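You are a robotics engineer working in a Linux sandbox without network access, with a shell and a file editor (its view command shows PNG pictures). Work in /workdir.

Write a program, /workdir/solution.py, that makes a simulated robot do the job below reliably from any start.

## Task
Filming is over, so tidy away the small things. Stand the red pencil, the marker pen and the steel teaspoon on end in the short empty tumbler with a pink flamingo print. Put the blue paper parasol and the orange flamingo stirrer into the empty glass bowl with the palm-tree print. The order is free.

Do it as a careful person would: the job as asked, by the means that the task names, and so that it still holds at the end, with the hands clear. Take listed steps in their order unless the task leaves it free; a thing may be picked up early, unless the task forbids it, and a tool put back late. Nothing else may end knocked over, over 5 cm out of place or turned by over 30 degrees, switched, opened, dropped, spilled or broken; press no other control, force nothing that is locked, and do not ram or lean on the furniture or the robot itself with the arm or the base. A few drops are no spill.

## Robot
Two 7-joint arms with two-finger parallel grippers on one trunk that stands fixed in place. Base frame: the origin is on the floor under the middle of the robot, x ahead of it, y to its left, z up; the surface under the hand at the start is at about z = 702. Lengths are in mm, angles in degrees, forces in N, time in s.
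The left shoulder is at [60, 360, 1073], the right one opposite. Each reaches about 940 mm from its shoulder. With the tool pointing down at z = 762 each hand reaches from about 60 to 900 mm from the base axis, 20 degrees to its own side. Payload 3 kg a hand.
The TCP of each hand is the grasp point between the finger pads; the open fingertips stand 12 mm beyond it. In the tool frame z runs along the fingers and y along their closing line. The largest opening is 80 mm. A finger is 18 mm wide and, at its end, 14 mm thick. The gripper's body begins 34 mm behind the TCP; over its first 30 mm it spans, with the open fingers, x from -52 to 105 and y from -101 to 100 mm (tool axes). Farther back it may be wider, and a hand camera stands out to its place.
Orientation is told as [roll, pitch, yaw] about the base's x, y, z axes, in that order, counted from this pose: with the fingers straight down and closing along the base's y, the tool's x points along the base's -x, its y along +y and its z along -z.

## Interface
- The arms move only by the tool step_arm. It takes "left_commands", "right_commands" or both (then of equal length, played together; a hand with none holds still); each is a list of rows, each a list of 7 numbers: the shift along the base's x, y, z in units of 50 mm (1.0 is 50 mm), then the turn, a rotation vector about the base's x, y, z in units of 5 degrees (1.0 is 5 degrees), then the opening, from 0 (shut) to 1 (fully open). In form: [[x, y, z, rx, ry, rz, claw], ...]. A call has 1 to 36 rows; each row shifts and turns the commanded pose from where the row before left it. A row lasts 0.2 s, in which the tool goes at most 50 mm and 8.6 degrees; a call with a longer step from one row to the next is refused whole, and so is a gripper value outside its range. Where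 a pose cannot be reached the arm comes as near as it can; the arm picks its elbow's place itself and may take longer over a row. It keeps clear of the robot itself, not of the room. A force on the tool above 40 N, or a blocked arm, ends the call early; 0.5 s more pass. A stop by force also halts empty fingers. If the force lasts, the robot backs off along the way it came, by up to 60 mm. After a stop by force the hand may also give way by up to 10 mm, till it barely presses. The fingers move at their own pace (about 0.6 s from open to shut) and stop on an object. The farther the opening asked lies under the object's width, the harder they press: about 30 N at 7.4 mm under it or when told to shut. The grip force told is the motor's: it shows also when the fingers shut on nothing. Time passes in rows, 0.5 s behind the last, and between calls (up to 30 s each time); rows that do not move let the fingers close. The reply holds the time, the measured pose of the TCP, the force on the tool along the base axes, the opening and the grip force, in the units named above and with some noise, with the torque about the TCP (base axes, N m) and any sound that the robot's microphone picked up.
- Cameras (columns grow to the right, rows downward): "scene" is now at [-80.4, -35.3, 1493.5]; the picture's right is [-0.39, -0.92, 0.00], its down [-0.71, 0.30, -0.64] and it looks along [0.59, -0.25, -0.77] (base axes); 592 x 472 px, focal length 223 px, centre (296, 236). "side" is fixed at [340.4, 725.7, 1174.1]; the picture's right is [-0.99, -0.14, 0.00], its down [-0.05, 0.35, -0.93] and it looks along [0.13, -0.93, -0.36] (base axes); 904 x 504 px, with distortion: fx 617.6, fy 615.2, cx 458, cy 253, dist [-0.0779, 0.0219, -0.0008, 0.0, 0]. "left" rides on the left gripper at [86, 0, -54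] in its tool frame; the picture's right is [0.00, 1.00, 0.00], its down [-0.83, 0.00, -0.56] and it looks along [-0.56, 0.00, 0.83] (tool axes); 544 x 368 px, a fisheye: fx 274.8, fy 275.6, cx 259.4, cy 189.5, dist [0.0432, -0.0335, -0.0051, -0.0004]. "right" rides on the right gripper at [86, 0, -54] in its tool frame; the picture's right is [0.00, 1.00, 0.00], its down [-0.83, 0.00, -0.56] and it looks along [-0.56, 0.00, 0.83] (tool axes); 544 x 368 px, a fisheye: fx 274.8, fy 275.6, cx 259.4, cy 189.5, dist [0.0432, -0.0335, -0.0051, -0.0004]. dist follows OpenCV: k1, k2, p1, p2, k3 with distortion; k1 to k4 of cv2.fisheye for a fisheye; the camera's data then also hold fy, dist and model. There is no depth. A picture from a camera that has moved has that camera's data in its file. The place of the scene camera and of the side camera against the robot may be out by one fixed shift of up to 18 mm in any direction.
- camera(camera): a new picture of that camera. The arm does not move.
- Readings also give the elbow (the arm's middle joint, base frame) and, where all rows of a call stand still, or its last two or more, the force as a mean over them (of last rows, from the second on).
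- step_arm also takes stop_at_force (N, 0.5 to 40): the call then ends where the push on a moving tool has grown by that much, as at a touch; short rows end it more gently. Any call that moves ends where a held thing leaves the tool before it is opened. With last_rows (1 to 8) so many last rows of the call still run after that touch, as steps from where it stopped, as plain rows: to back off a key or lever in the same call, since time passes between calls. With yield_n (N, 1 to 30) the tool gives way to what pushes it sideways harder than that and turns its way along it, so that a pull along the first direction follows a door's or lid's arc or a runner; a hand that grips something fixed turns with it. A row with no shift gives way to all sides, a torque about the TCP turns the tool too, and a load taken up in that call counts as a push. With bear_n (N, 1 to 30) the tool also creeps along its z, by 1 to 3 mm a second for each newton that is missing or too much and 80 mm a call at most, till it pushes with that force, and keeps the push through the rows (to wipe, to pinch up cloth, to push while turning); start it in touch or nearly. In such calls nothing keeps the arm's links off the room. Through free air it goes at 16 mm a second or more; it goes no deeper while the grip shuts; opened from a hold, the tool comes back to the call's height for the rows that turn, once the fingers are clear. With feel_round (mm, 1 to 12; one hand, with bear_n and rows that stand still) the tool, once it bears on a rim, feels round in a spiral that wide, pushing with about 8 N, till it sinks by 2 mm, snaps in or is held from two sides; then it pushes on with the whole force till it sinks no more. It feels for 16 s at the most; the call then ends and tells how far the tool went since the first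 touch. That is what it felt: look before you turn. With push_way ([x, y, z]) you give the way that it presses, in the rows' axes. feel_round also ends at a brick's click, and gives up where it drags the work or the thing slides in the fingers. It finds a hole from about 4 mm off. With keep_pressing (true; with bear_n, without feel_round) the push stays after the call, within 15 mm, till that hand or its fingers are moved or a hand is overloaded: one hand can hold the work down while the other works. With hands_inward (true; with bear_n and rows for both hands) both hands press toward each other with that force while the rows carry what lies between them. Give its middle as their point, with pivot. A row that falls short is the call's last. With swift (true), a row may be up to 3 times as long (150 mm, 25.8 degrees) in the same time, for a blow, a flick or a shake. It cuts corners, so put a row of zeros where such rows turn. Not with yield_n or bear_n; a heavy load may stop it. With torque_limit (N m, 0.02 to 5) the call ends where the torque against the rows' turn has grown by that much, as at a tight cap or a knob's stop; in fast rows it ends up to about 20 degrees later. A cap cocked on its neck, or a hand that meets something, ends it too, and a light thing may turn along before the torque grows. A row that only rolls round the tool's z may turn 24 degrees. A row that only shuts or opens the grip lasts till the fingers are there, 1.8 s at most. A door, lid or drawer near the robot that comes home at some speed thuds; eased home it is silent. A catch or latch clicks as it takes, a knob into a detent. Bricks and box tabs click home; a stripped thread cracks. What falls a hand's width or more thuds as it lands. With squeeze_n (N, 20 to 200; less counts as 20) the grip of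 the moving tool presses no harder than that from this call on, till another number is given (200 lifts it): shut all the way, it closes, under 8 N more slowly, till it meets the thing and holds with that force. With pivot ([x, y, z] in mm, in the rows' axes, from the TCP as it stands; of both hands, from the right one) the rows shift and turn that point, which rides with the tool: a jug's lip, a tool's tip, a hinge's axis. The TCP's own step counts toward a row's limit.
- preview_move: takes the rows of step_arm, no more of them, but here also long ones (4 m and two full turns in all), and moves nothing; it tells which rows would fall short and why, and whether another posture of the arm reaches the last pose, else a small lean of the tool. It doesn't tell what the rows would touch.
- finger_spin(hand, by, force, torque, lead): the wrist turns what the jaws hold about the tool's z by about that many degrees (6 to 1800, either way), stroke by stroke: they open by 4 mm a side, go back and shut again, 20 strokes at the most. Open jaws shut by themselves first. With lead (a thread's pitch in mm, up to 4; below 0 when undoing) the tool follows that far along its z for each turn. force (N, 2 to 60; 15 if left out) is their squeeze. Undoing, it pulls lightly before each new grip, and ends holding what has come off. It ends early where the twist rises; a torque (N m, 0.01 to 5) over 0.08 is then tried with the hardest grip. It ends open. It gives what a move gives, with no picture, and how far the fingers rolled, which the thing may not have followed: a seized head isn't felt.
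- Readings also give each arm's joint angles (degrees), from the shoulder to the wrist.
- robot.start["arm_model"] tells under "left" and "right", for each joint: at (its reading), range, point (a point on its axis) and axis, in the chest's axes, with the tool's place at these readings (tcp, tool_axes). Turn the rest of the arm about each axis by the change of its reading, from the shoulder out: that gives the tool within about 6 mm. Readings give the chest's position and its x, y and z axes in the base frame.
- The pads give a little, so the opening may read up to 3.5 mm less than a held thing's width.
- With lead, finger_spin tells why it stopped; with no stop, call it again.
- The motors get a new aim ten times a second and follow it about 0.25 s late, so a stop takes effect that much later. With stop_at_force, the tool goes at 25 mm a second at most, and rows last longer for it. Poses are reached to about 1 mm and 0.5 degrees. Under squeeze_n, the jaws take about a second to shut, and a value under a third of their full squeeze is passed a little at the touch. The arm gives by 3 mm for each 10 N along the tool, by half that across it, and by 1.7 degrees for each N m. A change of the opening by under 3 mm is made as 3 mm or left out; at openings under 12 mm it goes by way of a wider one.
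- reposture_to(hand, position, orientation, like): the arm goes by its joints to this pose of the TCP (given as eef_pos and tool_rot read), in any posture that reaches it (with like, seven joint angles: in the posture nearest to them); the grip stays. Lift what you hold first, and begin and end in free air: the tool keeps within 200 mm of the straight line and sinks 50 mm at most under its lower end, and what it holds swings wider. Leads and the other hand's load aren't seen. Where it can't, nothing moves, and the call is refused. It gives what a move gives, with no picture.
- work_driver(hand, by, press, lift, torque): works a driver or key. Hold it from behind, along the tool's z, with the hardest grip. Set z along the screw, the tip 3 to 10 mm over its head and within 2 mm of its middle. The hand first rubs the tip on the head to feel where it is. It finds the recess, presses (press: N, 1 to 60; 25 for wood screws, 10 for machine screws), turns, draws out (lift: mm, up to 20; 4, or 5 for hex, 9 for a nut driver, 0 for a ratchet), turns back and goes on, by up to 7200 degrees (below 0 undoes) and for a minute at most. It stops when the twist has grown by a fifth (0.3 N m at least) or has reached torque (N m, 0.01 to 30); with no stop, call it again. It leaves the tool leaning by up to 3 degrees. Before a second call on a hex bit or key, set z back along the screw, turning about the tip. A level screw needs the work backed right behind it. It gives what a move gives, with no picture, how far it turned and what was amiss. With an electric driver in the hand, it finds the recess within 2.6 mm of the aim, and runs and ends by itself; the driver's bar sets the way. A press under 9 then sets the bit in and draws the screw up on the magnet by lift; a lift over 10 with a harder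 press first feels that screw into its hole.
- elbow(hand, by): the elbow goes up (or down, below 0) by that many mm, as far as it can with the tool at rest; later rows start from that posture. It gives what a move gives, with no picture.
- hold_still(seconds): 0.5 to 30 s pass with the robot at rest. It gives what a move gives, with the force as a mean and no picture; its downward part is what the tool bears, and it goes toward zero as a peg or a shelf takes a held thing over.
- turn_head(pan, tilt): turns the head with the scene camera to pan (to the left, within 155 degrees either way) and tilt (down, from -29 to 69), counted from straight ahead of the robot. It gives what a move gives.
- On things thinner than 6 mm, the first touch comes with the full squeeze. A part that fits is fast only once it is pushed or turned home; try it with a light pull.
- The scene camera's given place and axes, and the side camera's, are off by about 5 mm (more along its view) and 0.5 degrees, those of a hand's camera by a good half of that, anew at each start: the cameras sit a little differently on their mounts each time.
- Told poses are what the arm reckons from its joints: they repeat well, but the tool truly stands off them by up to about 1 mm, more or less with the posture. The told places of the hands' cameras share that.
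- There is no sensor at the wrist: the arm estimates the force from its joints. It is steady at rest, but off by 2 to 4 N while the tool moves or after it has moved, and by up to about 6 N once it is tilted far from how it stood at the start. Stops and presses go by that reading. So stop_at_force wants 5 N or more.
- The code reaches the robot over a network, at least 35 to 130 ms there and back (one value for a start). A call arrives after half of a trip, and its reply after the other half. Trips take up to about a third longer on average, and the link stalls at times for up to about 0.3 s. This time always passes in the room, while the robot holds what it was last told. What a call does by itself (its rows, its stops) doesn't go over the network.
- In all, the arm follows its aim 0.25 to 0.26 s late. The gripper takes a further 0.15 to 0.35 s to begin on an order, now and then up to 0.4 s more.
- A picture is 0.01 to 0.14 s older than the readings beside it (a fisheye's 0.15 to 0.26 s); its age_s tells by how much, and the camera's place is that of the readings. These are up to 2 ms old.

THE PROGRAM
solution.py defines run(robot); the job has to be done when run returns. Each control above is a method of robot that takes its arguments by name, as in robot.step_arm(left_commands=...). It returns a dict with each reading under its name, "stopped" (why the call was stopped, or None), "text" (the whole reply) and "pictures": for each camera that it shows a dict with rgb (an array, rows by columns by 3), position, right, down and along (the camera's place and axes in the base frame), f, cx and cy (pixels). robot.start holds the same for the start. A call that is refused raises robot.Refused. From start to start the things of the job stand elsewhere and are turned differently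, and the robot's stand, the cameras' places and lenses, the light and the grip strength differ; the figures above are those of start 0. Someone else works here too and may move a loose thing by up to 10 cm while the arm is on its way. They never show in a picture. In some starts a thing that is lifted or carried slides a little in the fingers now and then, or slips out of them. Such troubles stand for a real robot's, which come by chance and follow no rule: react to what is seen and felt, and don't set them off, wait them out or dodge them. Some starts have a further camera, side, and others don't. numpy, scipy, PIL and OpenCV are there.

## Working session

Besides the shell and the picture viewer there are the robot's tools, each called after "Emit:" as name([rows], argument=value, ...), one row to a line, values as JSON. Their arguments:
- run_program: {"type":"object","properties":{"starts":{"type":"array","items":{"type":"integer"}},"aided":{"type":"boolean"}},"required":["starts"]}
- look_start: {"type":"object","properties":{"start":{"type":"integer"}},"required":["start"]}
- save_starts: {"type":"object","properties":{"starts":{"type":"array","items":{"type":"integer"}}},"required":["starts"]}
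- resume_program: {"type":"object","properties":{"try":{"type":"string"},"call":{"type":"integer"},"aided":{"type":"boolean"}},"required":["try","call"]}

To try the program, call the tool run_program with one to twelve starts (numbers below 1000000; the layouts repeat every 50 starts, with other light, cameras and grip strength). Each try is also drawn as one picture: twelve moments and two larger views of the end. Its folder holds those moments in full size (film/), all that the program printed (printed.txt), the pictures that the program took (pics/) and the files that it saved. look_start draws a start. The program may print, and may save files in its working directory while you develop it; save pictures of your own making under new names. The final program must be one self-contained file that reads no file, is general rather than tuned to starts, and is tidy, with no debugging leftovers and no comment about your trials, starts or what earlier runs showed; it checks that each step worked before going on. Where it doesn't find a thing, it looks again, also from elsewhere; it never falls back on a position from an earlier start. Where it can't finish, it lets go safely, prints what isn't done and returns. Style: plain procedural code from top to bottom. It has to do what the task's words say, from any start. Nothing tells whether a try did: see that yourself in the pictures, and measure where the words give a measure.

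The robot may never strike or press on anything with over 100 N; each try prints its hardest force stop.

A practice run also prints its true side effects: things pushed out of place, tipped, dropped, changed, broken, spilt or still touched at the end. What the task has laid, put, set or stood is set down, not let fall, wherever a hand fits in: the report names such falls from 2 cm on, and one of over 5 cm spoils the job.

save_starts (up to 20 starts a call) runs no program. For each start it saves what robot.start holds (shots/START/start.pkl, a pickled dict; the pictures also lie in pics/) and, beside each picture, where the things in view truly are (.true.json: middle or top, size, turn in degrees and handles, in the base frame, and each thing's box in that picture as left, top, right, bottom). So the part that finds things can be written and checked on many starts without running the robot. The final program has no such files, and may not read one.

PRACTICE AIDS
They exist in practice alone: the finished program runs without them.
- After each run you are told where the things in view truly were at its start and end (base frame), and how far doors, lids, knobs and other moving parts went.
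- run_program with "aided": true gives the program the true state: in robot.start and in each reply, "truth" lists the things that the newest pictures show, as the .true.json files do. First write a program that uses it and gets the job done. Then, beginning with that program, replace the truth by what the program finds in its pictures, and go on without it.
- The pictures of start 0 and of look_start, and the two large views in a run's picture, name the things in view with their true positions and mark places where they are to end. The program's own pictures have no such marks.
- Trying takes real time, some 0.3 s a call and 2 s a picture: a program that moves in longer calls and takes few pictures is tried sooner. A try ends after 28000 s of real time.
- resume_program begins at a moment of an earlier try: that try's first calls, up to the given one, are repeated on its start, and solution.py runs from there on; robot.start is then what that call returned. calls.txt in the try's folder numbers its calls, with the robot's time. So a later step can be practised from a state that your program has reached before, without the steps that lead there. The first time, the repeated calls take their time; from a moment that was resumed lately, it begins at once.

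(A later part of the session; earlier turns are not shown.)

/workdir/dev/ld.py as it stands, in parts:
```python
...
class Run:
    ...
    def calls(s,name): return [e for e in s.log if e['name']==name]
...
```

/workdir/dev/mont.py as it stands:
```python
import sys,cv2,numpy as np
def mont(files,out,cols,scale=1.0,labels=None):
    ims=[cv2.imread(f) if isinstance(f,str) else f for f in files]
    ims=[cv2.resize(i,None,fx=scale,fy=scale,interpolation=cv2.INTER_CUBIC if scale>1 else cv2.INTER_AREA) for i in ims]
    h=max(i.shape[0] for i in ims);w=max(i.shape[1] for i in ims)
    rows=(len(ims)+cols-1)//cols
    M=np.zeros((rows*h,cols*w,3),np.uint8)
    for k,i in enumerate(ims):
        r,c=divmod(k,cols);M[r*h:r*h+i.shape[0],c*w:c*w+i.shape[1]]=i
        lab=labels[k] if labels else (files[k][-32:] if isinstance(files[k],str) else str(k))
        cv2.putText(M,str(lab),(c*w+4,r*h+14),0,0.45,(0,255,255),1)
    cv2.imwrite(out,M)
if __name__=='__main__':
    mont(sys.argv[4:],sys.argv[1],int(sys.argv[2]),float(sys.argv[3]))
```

Emit:
run_program(starts=[0,2,4,5], aided=true)

```text
start 0: the program ran to its end; ended at 543 s after 199 calls; force stops 0; side effects: none; picture: runs/010_start0/film.png
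truly, at the start (base frame, mm): pencil middle [304.0, 18.0, 706.0], turned 102.0 degrees; flamingo tumbler middle [654.0, -164.0, 745.0], turned -151.0 degrees; marker pen middle [412.0, -21.0, 711.0], turned 39.0 degrees; teaspoon middle [780.0, -6.0, 709.0], turned 76.0 degrees; paper cocktail parasol middle [871.0, -31.0, 830.0], turned -85.0 degrees; medium palm-print bowl middle [625.0, -325.0, 742.0], turned -85.0 degrees; flamingo stirrer middle [888.0, -21.0, 808.0], turned -89.0 degrees; palm-print tumbler middle [470.0, -400.0, 745.0], turned -90.0 degrees; potted climbing plant middle [740.0, -520.0, 815.0], turned -90.0 degrees; big palm-print bowl middle [850.0, -256.0, 758.0], turned -90.0 degrees; small nursery pot middle [545.0, -570.0, 744.0], turned -90.0 degrees; spotted paper straw middle [892.0, -35.0, 825.0], turned -88.0 degrees; small flamingo bowl middle [330.0, -390.0, 738.0], turned -90.0 degrees
truly, at the end (base frame, mm): pencil middle [627.0, -153.0, 788.0], turned -2.0 degrees; flamingo tumbler middle [655.0, -164.0, 745.0], turned -151.0 degrees; marker pen middle [660.0, -183.0, 776.0], turned 59.0 degrees; teaspoon middle [645.0, -185.0, 771.0], turned 103.0 degrees; paper cocktail parasol middle [629.0, -325.0, 725.0], turned -30.0 degrees; medium palm-print bowl middle [625.0, -325.0, 742.0], turned -85.0 degrees; flamingo stirrer middle [593.0, -309.0, 759.0], turned 151.0 degrees; flour scoop middle [380.0, -620.0, 723.0], turned -90.0 degrees; small nursery pot middle [545.0, -570.0, 744.0], turned -90.0 degrees; small flamingo bowl middle [330.0, -390.0, 738.0], turned -90.0 degrees; palm-print tumbler middle [470.0, -400.0, 745.0], turned -90.0 degrees; wooden spoon middle [250.0, -620.0, 710.0], turned -90.0 degrees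; potted climbing plant middle [740.0, -520.0, 815.0], turned -90.0 degrees
truly, parts that move: left table drawer slides from 0 (shut) to 300 (open) mm: 0 at the start, 0 to 0 on the way, 0 at the end; pull-out reading board slides from 0 (shut) to 150 (open) mm: 150 at the start, 150 to 150 on the way, 150 at the end
ace marker cost 4.4 tilt 62 az -105 change 0 [  22.   66.   19.   64.   59.   52. -117.]
 380 hold marker score 0.62 was 0.47 [[2.9, 0.5, 0.1], [3.8, -2.6, -3.9]] gap 15.8
 380 place marker cost 4.3 tilt 60 az -100 change 5 [  22.   65.   20.   67.   59.   46. -115.]
 380 left route lacks 10.1
 391 left STOP stopped in row 21 (left hand): the force on the tool changed by as much as was asked; the commanded pose now l short [-0.2  0.4 -0.3]
 391 lowered, short 0.6
 391 track tumbler 0.2 [-0.8 -0.8]
 410 rec marker tum 0.75 tab 0.30 [ 663. -177.  781.] [-0.14 -0.37  0.92]
 410 rec teaspoon tum 0.57 tab 0.39 [ 649. -152.  780.] [ 0.15 -0.09  0.99]
 410 PLAN pencil left table cost 0.5 total 6.5 z 138.0 tilt 12.0 flip 1.0 gap 27.0
 422 confirm pencil 1.0 [0.7 0.4 0. ]
 425 pregrip 0.84 of 1.0 [ 0.4 -0.6  0. ]
 429 left STOP stopped in row 5 (left hand): the force on the tool changed by as much as was asked; the commanded pose now li short [-0.5  1.2 -3.4]
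 429 at grip [ 0.5 -1.2  0.4] [0.5, -0.4, 1.2]
 431 grip pencil 5.5 for 7.4
 442 left STOP stopped in row 9 (left hand): the force on the tool changed by as much as was asked; the commanded pose now li short [-0.1 -0.2 -1. ]
 453 rec pencil tab 0.84 [538.   0. 706.] [-0.75 -0.66  0.  ]
 453 rec marker tab 0.11 [575.  37. 711.] [-0.75 -0.66  0.  ]
 453 rec teaspoon tab 0.27 [553.  12. 709.] [0.77 0.63 0.  ]
 453 PLAN pencil right tumbler cost 0.7 total 5.8 z 138.0 tilt 12.0 flip -1.0 gap 27.0
 471 confirm pencil 0.79 [-0.1  1.1  0. ]
 476 pregrip 0.97 of 0.79 [4.1 4.7 0. ]
 479 right STOP stopped in row 5 (right hand): the force on the tool changed by as much as was asked; the commanded pose now l short [ 0.9  0.8 -3.9]
 479 at grip [-0.9 -0.8  0.9] [1.1, 0.4, -0.9]
 481 grip pencil 6.8 for 7.4
 484 place pencil cost 5.1 tilt 75 az -64 change 0 [ 51.  43. -16. 107. -64.  76. -11.]
 489 look left cost 11.1
 496 hold pencil score 0.95 was 0.86 [[-1.8, -0.3, 0.9], [-1.8, -0.3, 0.6]] gap 6.8
 496 place pencil cost 4.9 tilt 75 az -64 change 0 [ 51.  43. -16. 107. -64.  76. -11.]
 505 right STOP stopped in row 21 (right hand): the force on the tool changed by as much as was asked; the commanded pose now  short [ 0.2 -0.1 -1.2]
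 505 lowered, short 1.2
 505 track tumbler 0.23 [-0.6 -2.5]
 528 rec pencil tum 0.95 tab 0.34 [ 627. -152.  788.] [-0.45  0.02  0.89]
 528 rec marker tum 0.77 tab 0.26 [ 660. -177.  782.] [-0.17 -0.32  0.93]
 528 rec teaspoon tum 0.51 tab 0.30 [ 666. -151.  768.] [0.05 0.57 0.82]
All put away.

start 2: the program ran to its end; ended at 723 s after 245 calls; force stops 0; side effects: highball was pushed out of place; picture: runs/010_start2/film.png
truly, at the start (base frame, mm): pencil middle [464.0, 45.0, 706.0], turned -179.0 degrees; flamingo tumbler middle [701.0, 13.0, 745.0], turned -108.0 degrees; marker pen middle [464.0, 142.0, 711.0], turned 26.0 degrees; teaspoon middle [666.0, 243.0, 709.0], turned -14.0 degrees; paper cocktail parasol middle [871.0, 19.0, 830.0], turned -85.0 degrees; medium palm-print bowl middle [609.0, -184.0, 742.0], turned -6.0 degrees; flamingo stirrer middle [888.0, 29.0, 808.0], turned -89.0 degrees; palm-print tumbler middle [470.0, -350.0, 745.0], turned -90.0 degrees; big palm-print bowl middle [850.0, -206.0, 758.0], turned -90.0 degrees; spotted paper straw middle [892.0, 15.0, 825.0], turned -88.0 degrees; potted climbing plant middle [740.0, -470.0, 815.0], turned -90.0 degrees; small palm-print bowl middle [310.0, -180.0, 738.0], turned -90.0 degrees
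truly, at the end (base frame, mm): pencil middle [724.0, 28.0, 785.0], turned -114.0 degrees; flamingo tumbler middle [701.0, 13.0, 745.0], turned -108.0 degrees; marker pen middle [686.0, 12.0, 774.0], turned 36.0 degrees; teaspoon middle [713.0, 24.0, 769.0], turned -124.0 degrees; paper cocktail parasol middle [607.0, -185.0, 725.0], turned 51.0 degrees; medium palm-print bowl middle [609.0, -184.0, 742.0], turned -6.0 degrees; flamingo stirrer middle [577.0, -200.0, 759.0], turned -147.0 degrees; flour scoop middle [380.0, -570.0, 723.0], turned -90.0 degrees; small nursery pot middle [545.0, -520.0, 744.0], turned -90.0 degrees; wooden spoon middle [250.0, -570.0, 710.0], turned -90.0 degrees; small flamingo bowl middle [330.0, -340.0, 738.0], turned -90.0 degrees; palm-print tumbler middle [470.0, -350.0, 745.0], turned -90.0 degrees; potted tradescantia middle [316.0, -862.0, 863.0], turned -90.0 degrees; kitchen scale tare button middle [499.0, -780.0, 721.0], slid to -0.0 (shut 0.0, open 2.0)
truly, parts that move: kitchen scale tare button slides from 0 (shut) to 2 (open) mm: -0 at the start, -0 to -0 on the way, -0 at the end; left table drawer slides from 0 (shut) to 300 (open) mm: 0 at the start, 0 to 0 on the way, 0 at the end; pull-out reading board slides from 0 (shut) to 150 (open) mm: 150 at the start, 150 to 150 on the way, 150 at the end
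1.0 gap 38.0
 558 confirm marker 0.99 [-0.9 -1.3  0. ]
 563 pregrip 0.88 of 0.99 [6.6 1.3 0. ]
 566 right STOP stopped in row 5 (right hand): the force on the tool changed by as much as was asked; the commanded pose now l short [ 0.8  0.2 -3.9]
 566 at grip [-0.8 -0.2  0.9] [-0.9, 1.7, 0.9]
 568 grip marker 15.7 for 18.0
 571 place marker cost 4.8 tilt 78 az -49 change 0 [ 58.  68. -18.  66. -63.  79. -46.]
 584 hold marker score 0.52 was 0.38 [[-6.0, 5.7, 0.5], [-6.4, -3.0, -0.1]] gap 15.7
 584 place marker cost 4.6 tilt 76 az -51 change 2 [ 56.  67. -17.  65. -60.  80. -44.]
 593 lowered, short 1.0
 593 track tumbler 0.2 [ 1.1 -1.1]
 612 rec marker tum 0.64 tab 0.26 [688.  15. 772.] [-0.4  -0.29  0.87]
 612 rec teaspoon tum 0.57 tab 0.25 [710.  35. 776.] [0.42 0.34 0.84]
 612 PLAN pencil right tumbler cost 0.5 total 3.2 z 138.0 tilt 12.0 flip 1.0 gap 27.0
 624 confirm pencil 1.0 [-1.7  1.2  0. ]
 628 pregrip 0.99 of 1.0 [2.3 0.1 0. ]
 632 right STOP stopped in row 5 (right hand): the force on the tool changed by as much as was asked; the commanded pose now l short [-0.2 -0.1 -4.2]
 632 at grip [0.2 0.1 1.2] [0.5, -3.2, 0.5]
 634 grip pencil 5.5 for 7.4
 636 place pencil cost 2.7 tilt 62 az 97 change 0 [   7.   57.   19.   78.   62.   55. -117.]
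 639 right STOP stopped in row 7 (right hand): the held thing left the tool; the commanded pose is now the measured one short [176.5 -27.4   4.2]
 645 rec pencil tab 0.88 [489.  50. 706.] [0.99 0.16 0.  ]
 645 rec marker tab 0.10 [533.  14. 711.] [0.48 0.88 0.  ]
 645 rec teaspoon tab 0.19 [510.  58. 709.] [1.   0.07 0.  ]
 645 PLAN pencil right tumbler cost 0.6 total 3.3 z 138.0 tilt 12.0 flip 1.0 gap 27.0
 656 confirm pencil 0.99 [0.9 0.1 0. ]
 658 pregrip 1.0 of 0.99 [-2.3  0.   0. ]
 662 right STOP stopped in row 6 (right hand): the force on the tool changed by as much as was asked; the commanded pose now l short [-0.5 -0.3 -4.3]
 662 at grip [0.5 0.3 1.3] [1.2, -1.0, 0.9]
 664 grip pencil 6.7 for 7.4
 667 place pencil cost 2.7 tilt 62 az 97 change 0 [   7.   57.   19.   78.   62.   55. -117.]
 680 hold pencil score 0.90 was 0.73 [[3.9, 1.3, 1.1], [3.6, 2.2, 2.7]] gap 6.7
 680 place pencil cost 2.6 tilt 63 az 93 change 3 [   6.   56.   20.   80.   65.   51. -118.]
 688 lowered, short 0.6
 707 rec pencil tum 0.68 tab 0.80 [722.  27. 785.] [0.22 0.47 0.85]
 707 rec marker tum 0.69 tab 0.14 [687.  13. 772.] [-0.37 -0.26  0.89]
 707 rec teaspoon tum 0.46 tab 0.26 [698. -20. 779.] [ 0.21 -0.11  0.97]
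All put away.

start 4: the program ran to its end; ended at 1363 s after 494 calls; force stops 5, the hardest at 45 N; side effects: highball tipped; straw tipped; spilled 7 ml or g; tradescantia was pushed out of place; straw was pushed out of place; highball was pushed out of place; picture: runs/010_start4/film.png
truly, at the start (base frame, mm): pencil middle [357.0, 171.0, 706.0], turned -171.0 degrees; flamingo tumbler middle [606.0, -111.0, 745.0], turned 13.0 degrees; marker pen middle [457.0, -12.0, 711.0], turned 36.0 degrees; teaspoon middle [889.0, 168.0, 709.0], turned 51.0 degrees; paper cocktail parasol middle [871.0, 19.0, 830.0], turned -85.0 degrees; medium palm-print bowl middle [625.0, -275.0, 742.0], turned -85.0 degrees; flamingo stirrer middle [888.0, 29.0, 808.0], turned -89.0 degrees; palm-print tumbler middle [470.0, -350.0, 745.0], turned -90.0 degrees; potted climbing plant middle [740.0, -470.0, 815.0], turned -90.0 degrees; big palm-print bowl middle [850.0, -206.0, 758.0], turned -90.0 degrees; spotted paper straw middle [892.0, 15.0, 825.0], turned -88.0 degrees; small nursery pot middle [545.0, -520.0, 744.0], turned -90.0 degrees; small flamingo bowl middle [330.0, -340.0, 738.0], turned -90.0 degrees; tall flamingo glass middle [879.0, 20.0, 782.0], turned -90.0 degrees; small palm-print bowl middle [310.0, -180.0, 738.0], turned -90.0 degrees
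truly, at the end (base frame, mm): pencil middle [601.0, -89.0, 781.0], turned -75.0 degrees; flamingo tumbler middle [610.0, -112.0, 745.0], turned 10.0 degrees; marker pen middle [616.0, -96.0, 773.0], turned 107.0 degrees; teaspoon middle [588.0, -114.0, 771.0], turned 42.0 degrees; paper cocktail parasol middle [622.0, -289.0, 725.0], turned 60.0 degrees; medium palm-print bowl middle [627.0, -277.0, 742.0], turned -85.0 degrees; flamingo stirrer middle [528.0, 109.0, 731.0], turned 90.0 degrees; flour scoop middle [380.0, -570.0, 723.0], turned -90.0 degrees; small nursery pot middle [545.0, -520.0, 744.0], turned -90.0 degrees; wooden spoon middle [250.0, -570.0, 710.0], turned -90.0 degrees; small flamingo bowl middle [330.0, -340.0, 738.0], turned -90.0 degrees; palm-print tumbler middle [470.0, -350.0, 745.0], turned -90.0 degrees; kitchen scale tare button middle [499.0, -780.0, 721.0], slid to -0.0 (shut 0.0, open 2.0)
truly, parts that move: kitchen scale tare button slides from 0 (shut) to 2 (open) mm: -0 at the start, -0 to -0 on the way, -0 at the end; left table drawer slides from 0 (shut) to 300 (open) mm: 0 at the start, 0 to 0 on the way, 0 at the end; pull-out reading board slides from 0 (shut) to 150 (open) mm: 150 at the start, 150 to 150 on the way, 150 at the end; plant mister bottle trigger turns from 0 (shut) to 20 (open) degrees: -0 at the start, -0 to -0 on the way, -0 at the end
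 on the tool changed by as much as was asked; the commanded pose now li short [ 0.3  0.  -3. ]
 985 rec stirrer tum 0.00 tab 0.10 [523. 129. 706.] [0.48 0.88 0.  ]
 996 rec stirrer tum 0.14 tab 0.10 [ 644. -100.  804.] [0.22 0.44 0.87]
1001 rec stirrer tum 0.13 tab 0.41 [ 721. -209.  706.] [ 0.85 -0.52  0.  ]
1001 rec parasol tab 0.08 [485.  37. 868.] [-0.89 -0.46 -0.01]
1001 no plan stirrer
1023 rec stirrer tum 0.09 bow 0.01 tab 0.01 [615. -81. 793.] [0.16 0.6  0.79]
1036 rec stirrer tum 0.10 bow 0.02 tab 0.07 [616. -79. 793.] [0.17 0.57 0.8 ]
1047 rec stirrer tum 0.09 bow 0.01 gla 0.00 tab 0.11 [614. -75. 792.] [0.18 0.53 0.83]
1047 PLAN marker right tumbler cost 1.0 total 4.4 z 118.0 tilt 25.0 flip 1.0 gap 38.0
1059 confirm marker 0.45 [11.5 -4.7  0. ]
1062 right STOP stopped in row 11 (right hand): the force on the tool passed its limit at 40 N (the readings are from after th short [ -9.5 -11.8   1.9]
1065 right STOP stopped in row 4 (right hand): the force on the tool passed its limit at 40 N (the readings are from after the short [ -6.5  -7.9 -17.8]
1067 right STOP stopped in row 6 (right hand): the force on the tool passed its limit at 40 N (the readings are from after the short [ -2.   -2.3 -18. ]
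1068 rec marker tab 0.51 [ 493. -789.  711.] [-0.15  0.99  0.  ]
1068 PLAN marker right tumbler cost 1.0 total 5.3 z 118.0 tilt 12.0 flip -1.0 gap 38.0
1076 confirm marker 0.42 [-5.   4.5  0. ]
1080 rec marker tab 0.45 [ 548. -803.  711.] [-1.    0.02  0.  ]
1084 rec marker tab 0.38 [ 614. -801.  711.] [-1.    0.07  0.  ]
1088 right STOP stopped in row 6 (right hand): the force on the tool passed its limit at 45 N (the readings are from after the short [ 69.8 109.9 -13.5]
1096 rec marker tab 0.46 [  351. -1069.   711.] [-1.   -0.06  0.  ]
1159 rec stirrer tum 0.27 bow 0.00 gla 0.00 tab 0.08 [593. -85. 802.] [-0.36 -0.    0.93]
1159 rec marker tum 0.28 bow 0.22 tab 0.42 [ 358. -527.  711.] [0.18 0.98 0.  ]
1159 PLAN stirrer right bowl cost 2.8 total 4.6 z 164.5 tilt 35.0 flip 1.0 gap 26.0
1188 rec stirrer tum 0.27 tab 0.07 [ 591. -116.  806.] [-0.23 -0.2   0.95]
1253 rec stirrer tum 0.27 bow 0.00 gla 0.00 tab 0.07 [589. -92. 808.] [-0.38 -0.09  0.92]
1253 rec marker tum 0.28 bow 0.23 tab 0.40 [ 359. -527.  711.] [0.18 0.98 0.  ]
1253 PLAN stirrer right bowl cost 2.5 total 4.4 z 164.5 tilt 25.0 flip 1.0 gap 26.0
1279 rec stirrer tum 0.24 tab 0.35 [601. -16. 706.] [ 0.09 -1.    0.  ]
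Not done: the stirrer is not in the bowl, the marker is not in the tumbler

start 5: the program ran to its end; ended at 968 s after 344 calls; force stops 2, the hardest at 46 N; side effects: highball tipped; pencil on the floor; spilled 55 ml or g; straw was pushed out of place; highball was pushed out of place; blend bowl was pushed out of place; picture: runs/010_start5/film.png
truly, at the start (base frame, mm): pencil middle [386.0, 216.0, 706.0], turned 91.0 degrees; flamingo tumbler middle [526.0, 148.0, 745.0], turned -138.0 degrees; marker pen middle [300.0, 14.0, 711.0], turned 56.0 degrees; teaspoon middle [705.0, 174.0, 709.0], turned -129.0 degrees; paper cocktail parasol middle [871.0, 19.0, 830.0], turned -85.0 degrees; medium palm-print bowl middle [534.0, -187.0, 742.0], turned -10.0 degrees; flamingo stirrer middle [888.0, 29.0, 808.0], turned -89.0 degrees; palm-print tumbler middle [470.0, -350.0, 745.0], turned -90.0 degrees; small palm-print bowl middle [310.0, -180.0, 738.0], turned -90.0 degrees; small flamingo bowl middle [330.0, -340.0, 738.0], turned -90.0 degrees
truly, at the end (base frame, mm): pencil middle [357.0, 350.0, 4.0], turned -51.0 degrees; flamingo tumbler middle [527.0, 191.0, 745.0], turned -167.0 degrees; marker pen middle [516.0, 203.0, 778.0], turned -36.0 degrees; teaspoon middle [510.0, 190.0, 768.0], turned -13.0 degrees; paper cocktail parasol middle [341.0, 122.0, 750.0], turned 121.0 degrees; medium palm-print bowl middle [345.0, 141.0, 742.0], turned -109.0 degrees; flamingo stirrer middle [448.0, 500.0, 23.0], turned -109.0 degrees; flour scoop middle [380.0, -570.0, 723.0], turned -90.0 degrees; small nursery pot middle [545.0, -520.0, 744.0], turned -90.0 degrees; wooden spoon middle [250.0, -570.0, 710.0],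 turned -90.0 degrees; small flamingo bowl middle [330.0, -340.0, 738.0], turned -90.0 degrees; palm-print tumbler middle [470.0, -350.0, 745.0], turned -90.0 degrees; potted tradescantia middle [316.0, -862.0, 863.0], turned -90.0 degrees; kitchen scale tare button middle [499.0, -780.0, 721.0], slid to -0.0 (shut 0.0, open 2.0)
truly, parts that move: kitchen scale tare button slides from 0 (shut) to 2 (open) mm: -0 at the start, -0 to -0 on the way, -0 at the end; left table drawer slides from 0 (shut) to 300 (open) mm: 0 at the start, 0 to 0 on the way, 0 at the end; pull-out reading board slides from 0 (shut) to 150 (open) mm: 150 at the start, 150 to 150 on the way, 150 at the end
um 0.63 tab 0.29 [542. 186. 781.] [-0.12  0.19  0.97]
 497 PLAN marker left tumbler cost 1.2 total 5.8 z 20.0 tilt -12.0 flip 1.0 gap 38.0
 513 confirm marker 0.06 [ 3.2 -2.9  0. ]
 517 rec marker tum 0.00 tab 0.23 [718. 438. 711.] [-0.9  -0.43  0.  ]
 525 rec marker tum 0.15 tab 0.38 [529. 132. 711.] [-0.23 -0.97  0.  ]
 531 rec marker tum 0.34 tab 0.57 [482. 189. 711.] [-0.84 -0.54  0.  ]
 531 PLAN marker right tumbler cost 2.4 total 5.9 z 118.0 tilt 25.0 flip -1.0 gap 38.0
 553 confirm marker 0.13 [0.2 2.4 0. ]
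 560 rec marker tum 0.28 tab 0.29 [521. 215. 778.] [0.09 0.21 0.97]
 571 rec marker tum 0.26 tab 0.51 [312.  72. 711.] [-0.49 -0.87  0.  ]
 571 PLAN marker right tumbler cost 1.3 total 5.8 z 20.0 tilt -25.0 flip -1.0 gap 38.0
 582 confirm marker 0.09 [-0.8 -0.5  0. ]
 588 rec marker tab 0.46 [469. 234. 711.] [-0.45 -0.89  0.  ]
 594 rec marker tab 0.25 [460. 165. 711.] [-0.63 -0.78  0.  ]
 596 right OFF [-62.9 -56.3  19.8] 61.8 [ 63.6  21.   12.  125.1 -44.3  50.9  52.9]
 597 right OFF [-62.9 -56.3  19.8] 61.8 [ 63.6  21.   12.  125.1 -44.3  50.9  52.9]
 598 right OFF [-62.9 -56.3  19.8] 61.8 [ 63.6  21.   12.  125.1 -44.3  50.9  52.9]
 598 rec marker tum 0.32 bow 0.00 tab 0.34 [526. 213. 779.] [0.15 0.19 0.97]
 598 PLAN pencil left tumbler cost 1.8 total 4.0 z 138.0 tilt 35.0 flip 1.0 gap 27.0
 618 confirm pencil 0.04 [8.2 4.4 0. ]
 622 rec pencil tum 0.07 tab 0.19 [569. 317. 706.] [-0.03  1.    0.  ]
 627 rec pencil tum 0.07 tab 0.09 [505. 210. 784.] [-0.56  0.02  0.83]
 636 rec pencil tum 0.07 tab 0.06 [505. 210. 784.] [-0.56  0.02  0.83]
 697 track bowl 0 [0. 0.]
 697 rec stirrer tum 0.01 bow 0.01 gla 0.00 tab 0.03 [781. 308. 706.] [-1.    0.04  0.  ]
 697 rec marker tum 0.28 bow 0.02 tab 0.33 [527. 208. 785.] [0.24 0.17 0.96]
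 697 rec pencil tum 0.06 bow 0.03 tab 0.17 [663. 363. 706.] [ 0.4  -0.92  0.  ]
 780 track bowl 0 [0. 0.]
 780 rec stirrer tum 0.01 bow 0.01 gla 0.00 tab 0.07 [692. 405. 706.] [-0.06 -1.    0.  ]
 780 rec marker tum 0.28 bow 0.02 tab 0.34 [529. 208. 785.] [0.21 0.19 0.96]
 780 rec pencil tum 0.07 bow 0.03 tab 0.18 [660. 362. 706.] [ 0.44 -0.9   0.  ]
 869 track bowl 0 [0. 0.]
 869 rec stirrer tum 0.00 bow 0.01 gla 0.00 tab 0.02 [592. 311. 706.] [ 1. -0.  0.]
 869 rec marker tum 0.29 bow 0.02 tab 0.34 [530. 208. 786.] [0.21 0.18 0.96]
 869 rec pencil tum 0.07 bow 0.03 tab 0.18 [662. 363. 706.] [ 0.4  -0.92  0.  ]
Not done: the stirrer is not in the bowl, the marker is not in the tumbler, the pencil is not in the tumbler
```

```bash
cd /workdir && for s in 2 5; do echo == $s; head -n 52 runs/010_start$s/printed.txt | sed 's/the force on the tool changed by as much as was asked; the commanded pose now/F/' | cut -c1-150; done
```

```text
== 2
  59 track bowl 0.41 [ 2.9 -2.8]
  59 rec parasol tab 0.75 [870.  19. 830.] [-0.43 -0.02  0.9 ]
  59 glass [(0.2066308856010437, array([881.09742162,  19.82651103, 861.01767708,  28.        ]))]
  59 rec stirrer gla 0.74 tab 0.00 [888.  30. 810.] [0.04 0.27 0.96]
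  59 rec straw gla 0.92 [890.  15. 826.] [0.3  0.01 0.95]
  59 rec teaspoon tum 0.22 bow 0.22 tab 0.83 [666. 244. 709.] [-0.97  0.23  0.  ]
  59 rec marker tum 0.14 bow 0.28 tab 0.93 [464. 143. 711.] [-0.9  -0.44  0.  ]
  59 rec pencil tum 0.05 bow 0.04 tab 0.95 [465.  45. 706.] [1.   0.02 0.  ]
  59 PLAN parasol left bowl cost 1.9 total 4.5 z 106.5 tilt 82.0 flip -1.0 gap 16.0
 118 rec parasol gla 0.76 [871.  19. 831.] [-0.47 -0.01  0.88]
 126 pregrip 0.82 of 0.76 [-0.9  1.6  0. ]
 129 at grip [0.5 0.1 0.5] [-0.9, 1.6, 0.6]
 131 grip parasol 2.0 for 2.5
 134 place parasol cost 2.6 tilt 26 az -44 change 0 [45. 49.  0. 98.  0.  6. -0.]
 146 track bowl 0.34 [0.8 4.8]
 146 hold parasol score 0.64 was 0.58 [[-8.1, -5.4, 0.6], [-0.6, -0.3, 2.1]] gap 2.0
 146 place parasol cost 2.4 tilt 22 az -37 change 6 [46. 48. -2. 97. -5. 13.  6.]
 155 lowered, short 1.1
 172 rec parasol bow 0.67 [ 608. -185.  727.] [-0.63  0.69  0.35]
 172 PLAN stirrer left bowl cost 5.4 total 7.1 z 164.5 tilt 35.0 flip 1.0 gap 40.0
 188 rec stirrer gla 0.72 tab 0.44 [886.  28. 811.] [0.01 0.28 0.96]
 195 pregrip 0.49 of 0.72 [-0.2  1.4 -0. ]
 198 at grip [-0.5  0.2 -0.5] [0.7, 0.9, 2.0]
 204 grip stirrer 5.2 for 20.0
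 219 rec stirrer gla 0.87 tab 0.42 [884.  19. 811.] [0.08 0.25 0.96]
 219 rec parasol tab 0.00 [804. -19. 820.] [ 0.4  -0.52  0.75]
 219 PLAN stirrer left bowl cost 6.6 total 8.4 z 164.5 tilt 25.0 flip 1.0 gap 26.0
 237 rec stirrer gla 0.76 tab 0.48 [884.  19. 810.] [0.08 0.25 0.96]
 243 pregrip 0.52 of 0.76 [1.5 0.6 0. ]
 246 at grip [-0.1 -0.7  0.1] [0.6, -0.2, 2.1]
 248 grip stirrer 3.5 for 6.0
 252 place stirrer cost 1.7 tilt 9 az -149 change 0 [  48.   58.    3.   68.    9.   56. -106.]
 265 hold stirrer score 0.35 was 0.27 [[1.2, -1.2, -2.6], [-0.4, 0.2, 1.0]] gap 3.5
 265 place stirrer cost 1.8 tilt 11 az -134 change 5 [  47.   55.    3.   73.   11.   51. -107.]
 273 lowered, short 1.0
 289 track bowl 0.44 [ 2.8 -2.9]
 289 rec stirrer bow 0.63 tab 0.24 [ 576. -200.  761.] [-0.75 -0.44  0.49]
 289 rec parasol bow 0.60 [ 608. -185.  727.] [-0.64  0.7   0.33]
 289 PLAN teaspoon right tumbler cost 2.3 total 3.2 z 126.0 tilt 25.0 flip 1.0 gap 38.0
 308 confirm teaspoon 0.97 [2.  0.3 0. ]
 317 pregrip 0.88 of 0.97 [-3.9  0.1  0. ]
 320 right STOP stopped in row 6 (right hand): F l short [ 2.1  0.7 -4.1]
 320 at grip [-2.1 -0.7  1.1] [1.5, 0.9, 0.3]
 322 grip teaspoon 0.0 for 9.5
 338 rec teaspoon tab 0.71 [782. 378. 709.] [-0.55 -0.83  0.  ]
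 338 PLAN teaspoon left tumbler cost 0.6 total 3.3 z 114.0 tilt 12.0 flip 1.0 gap 28.0
 354 confirm teaspoon 0.02 [-3.7  4.3  0. ]
 358 rec teaspoon tab 0.90 [667. 265. 709.] [-0.99 -0.11  0.  ]
 358 PLAN teaspoon right tumbler cost 1.6 total 2.5 z 126.0 tilt 25.0 flip 1.0 gap 30.0
 376 confirm teaspoon 0.96 [2.2 0.1 0. ]
 384 pregrip 0.98 of 0.96 [-2.4 -0.7  0. ]
 388 right STOP stopped in row 5 (right hand): F l short [ 2.3 -0.4 -4.1]
== 5
  61 rec parasol tab 0.70 [872.  19. 829.] [-0.43 -0.05  0.9 ]
  61 glass [(0.19572386145591736, array([881.03073977,  20.21363077, 859.9852787 ,  30.        ]))]
  61 rec stirrer gla 0.46 tab 0.00 [897.  31. 811.] [-0.09  0.24  0.97]
  61 rec straw gla 0.85 [892.  15. 826.] [0.3  0.04 0.95]
  61 rec teaspoon tum 0.11 bow 0.30 tab 0.86 [706. 175. 709.] [0.62 0.78 0.  ]
  61 rec marker tum 0.13 bow 0.24 tab 0.83 [298.  15. 711.] [-0.56 -0.83  0.  ]
  61 rec pencil tum 0.05 bow 0.04 tab 0.55 [386. 216. 706.] [ 0.02 -1.    0.  ]
  61 PLAN parasol left bowl cost 2.3 total 4.9 z 106.5 tilt 82.0 flip -1.0 gap 16.0
 119 rec parasol gla 0.62 [871.  19. 829.] [-0.44 -0.04  0.9 ]
 126 pregrip 0.75 of 0.62 [-0.2 -1.8 -0. ]
 130 at grip [ 0.4  0.2 -0.1] [-0.1, -0.6, 2.3]
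 131 grip parasol 2.5 for 2.5
 135 place parasol cost 2.6 tilt 26 az -135 change 0 [  36.   53.    8.   80.   27.   53. -112.]
 145 hold parasol score 0.47 was 0.33 [[0.9, 3.9, 2.6], [-2.1, 1.1, 2.2]] gap 2.5
 145 place parasol cost 2.6 tilt 28 az -138 change 3 [  35.   54.    8.   77.   27.   56. -113.]
 154 lowered, short 0.7
 171 track bowl 0.49 [4.9 3.2]
 171 rec parasol bow 0.59 [ 524. -180.  727.] [0.66 0.69 0.31]
 171 PLAN stirrer left bowl cost 4.7 total 6.2 z 164.5 tilt 45.0 flip 1.0 gap 26.0
 187 rec stirrer gla 0.44 tab 0.32 [886.  28. 808.] [0.04 0.27 0.96]
 194 pregrip 0.27 of 0.44 [-3.2  1.  -0. ]
 198 at grip [ 0.1  0.4 -0.1] [0.5, -0.5, 0.9]
 199 grip stirrer 5.3 for 6.0
 204 place stirrer cost 1.6 tilt 9 az -30 change 0 [  54.   35.   -2.  114.   -7.   22. -152.]
 219 hold stirrer score 0.08 was 0.01 [[3.9, -2.1, 6.2], [2.7, -2.1, 7.4]] gap 5.3
 219 place stirrer cost 1.6 tilt 9 az -30 change 0 [  54.   35.   -2.  115.   -7.   22. -152.]
 225 left STOP stopped in row 8 (left hand): F li short [  0.1   0.6 -69.1]
 226 left STOP stopped in row 2 (left hand): F li short [  0.1   0.7 -68.1]
 226 lowered, short 68.1
 230 hold stirrer score 0.10 was 0.01 [[7.3, -2.2, 4.1], [7.5, -2.3, 3.8]] gap 5.0
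 230 place stirrer cost 1.6 tilt 9 az -30 change 0 [  54.   35.   -2.  115.   -7.   22. -152.]
 237 left STOP stopped in row 8 (left hand): F li short [  0.4   0.4 -67.9]
 238 left STOP stopped in row 2 (left hand): F li short [  0.5   0.8 -67.1]
 238 lowered, short 67.1
 242 hold stirrer score 0.09 was 0.01 [[9.3, -2.9, 3.4], [7.0, -2.9, 5.7]] gap 5.0
 242 place stirrer cost 1.6 tilt 9 az -30 change 0 [  54.   35.   -2.  114.   -7.   22. -152.]
 248 left STOP stopped in row 9 (left hand): F li short [  0.8   0.9 -67.3]
 249 left STOP stopped in row 2 (left hand): F li short [  0.2   0.1 -65.9]
 249 lowered, short 65.9
 253 hold stirrer score 0.10 was 0.01 [[5.7, -2.1, 5.1], [7.5, -2.0, 3.4]] gap 5.0
 253 place stirrer cost 1.6 tilt 9 az -30 change 0 [  54.   35.   -2.  114.   -7.   22. -152.]
 260 left STOP stopped in row 9 (left hand): F li short [ -0.5  -0.2 -65. ]
 261 left STOP stopped in row 2 (left hand): F li short [  0.8   0.2 -65.6]
 261 lowered, short 65.6
 265 hold stirrer score 0.10 was 0.01 [[10.0, -2.5, 6.8], [8.1, -2.5, 8.7]] gap 5.0
 265 place stirrer cost 1.6 tilt 9 az -30 change 0 [  54.   35.   -2.  114.   -7.   22. -152.]
 272 left STOP stopped in row 9 (left hand): F li short [ -0.1  -0.1 -66.3]
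 273 left STOP stopped in row 2 (left hand): F li short [  0.4  -0.2 -66.4]
 273 lowered, short 66.4
 277 hold stirrer score 0.11 was 0.01 [[5.7, -2.1, 5.9], [7.3, -2.1, 4.4]] gap 5.0
 277 place stirrer cost 1.6 tilt 9 az -30 change 0 [  54.   35.   -2.  114.   -7.   22. -151.]
 284 left STOP stopped in row 8 (left hand): F li short [  0.4  -0.2 -67.1]
```

View /workdir/runs/010_start5/film.png

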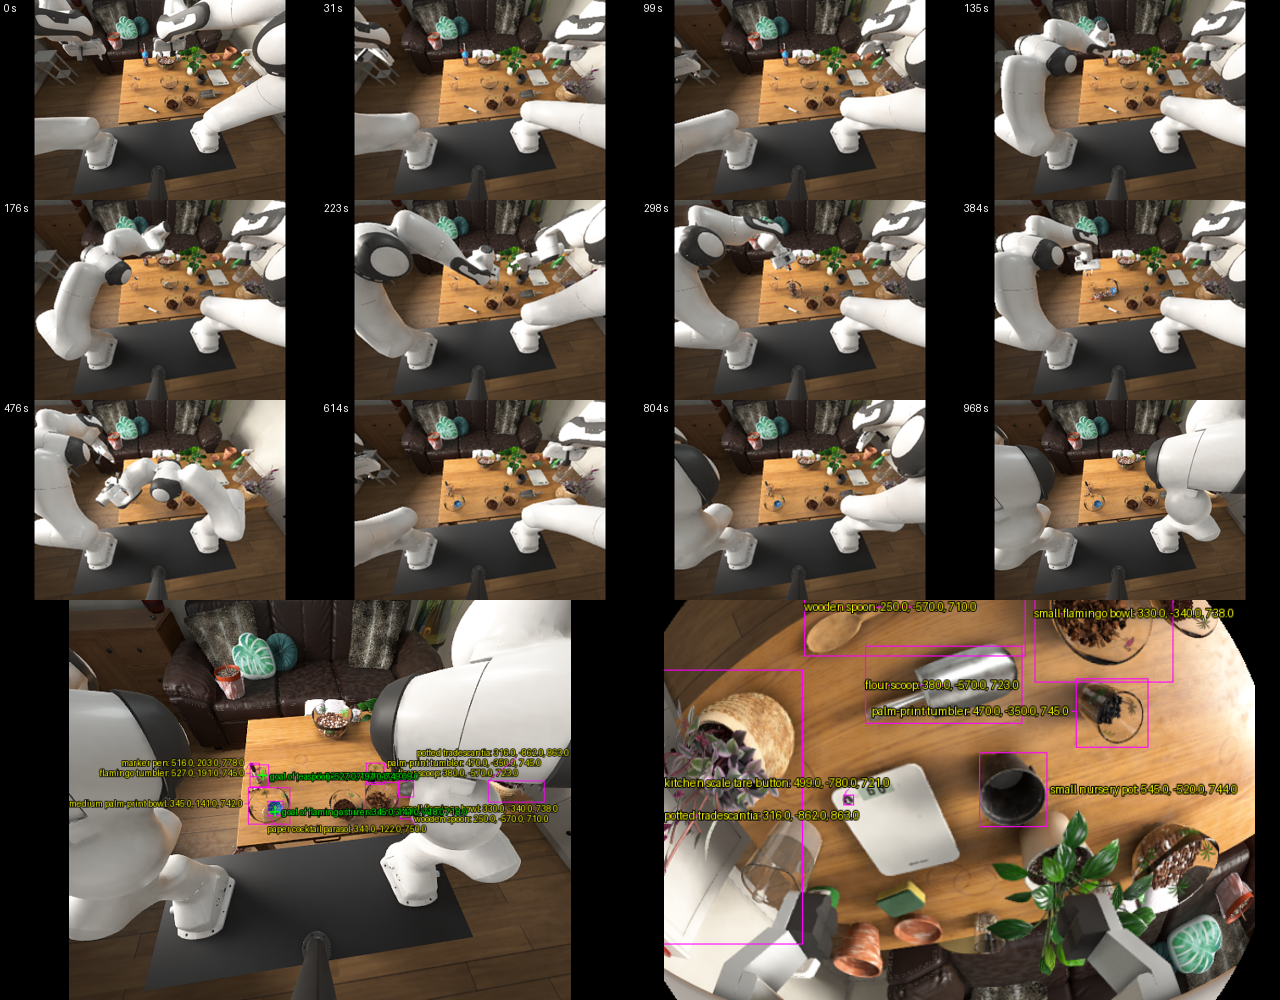

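```bash
cd /workdir && cat > dev/t_g.py <<'EOF'
import sys;sys.path.insert(0,'dev')
from ld import *
fs=[]
for d in sys.argv[1:]:
    r=Run(d)
    for e in r.calls('pick_up'):
        th,pl=e['args']
        if th['kind']=='stirrer':
            print(d,e['pic'],'p',pl['p'],'z',pl['R'][:,2],'y',pl['R'][:,1],'normal',th['axes'][:,1],'rim',e['job']['rims']['glass'],'gap',pl['gap'])
            fs+=r.files[e['pic']-1:e['pic']+3]
            break
mont('view/a.png',4,0.85,fs) if 0 else os.system('python3 dev/mont.py view/a.png 4 0.8 '+' '.join(fs))
EOF
python3 dev/t_g.py 010_start5 010_start2 010_start4 010_start0
```

```text
010_start5 24 p [887.51  46.86 873.24] z [ 0.63 -0.43 -0.64] y [ 0.35  0.9  -0.26] normal [-0.98  0.19 -0.01] rim [881.03  20.21 859.99  30.  ] gap 26.0
010_start2 24 p [885.93  48.06 875.42] z [ 0.55 -0.74 -0.39] y [ 0.73  0.65 -0.2 ] normal [-1.   -0.03  0.02] rim [881.1   19.83 861.02  28.  ] gap 40.0
010_start4 24 p [884.49  44.19 874.59] z [ 0.42 -0.72 -0.55] y [ 0.77  0.61 -0.2 ] normal [-0.96  0.27 -0.04] rim [879.32  19.93 860.25  30.  ] gap 40.0
010_start0 24 p [884.03  -2.57 876.03] z [ 0.67 -0.5  -0.55] y [ 0.48  0.86 -0.2 ] normal [-0.98 -0.17 -0.02] rim [877.24 -32.89 863.93  30.  ] gap 26.0
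```

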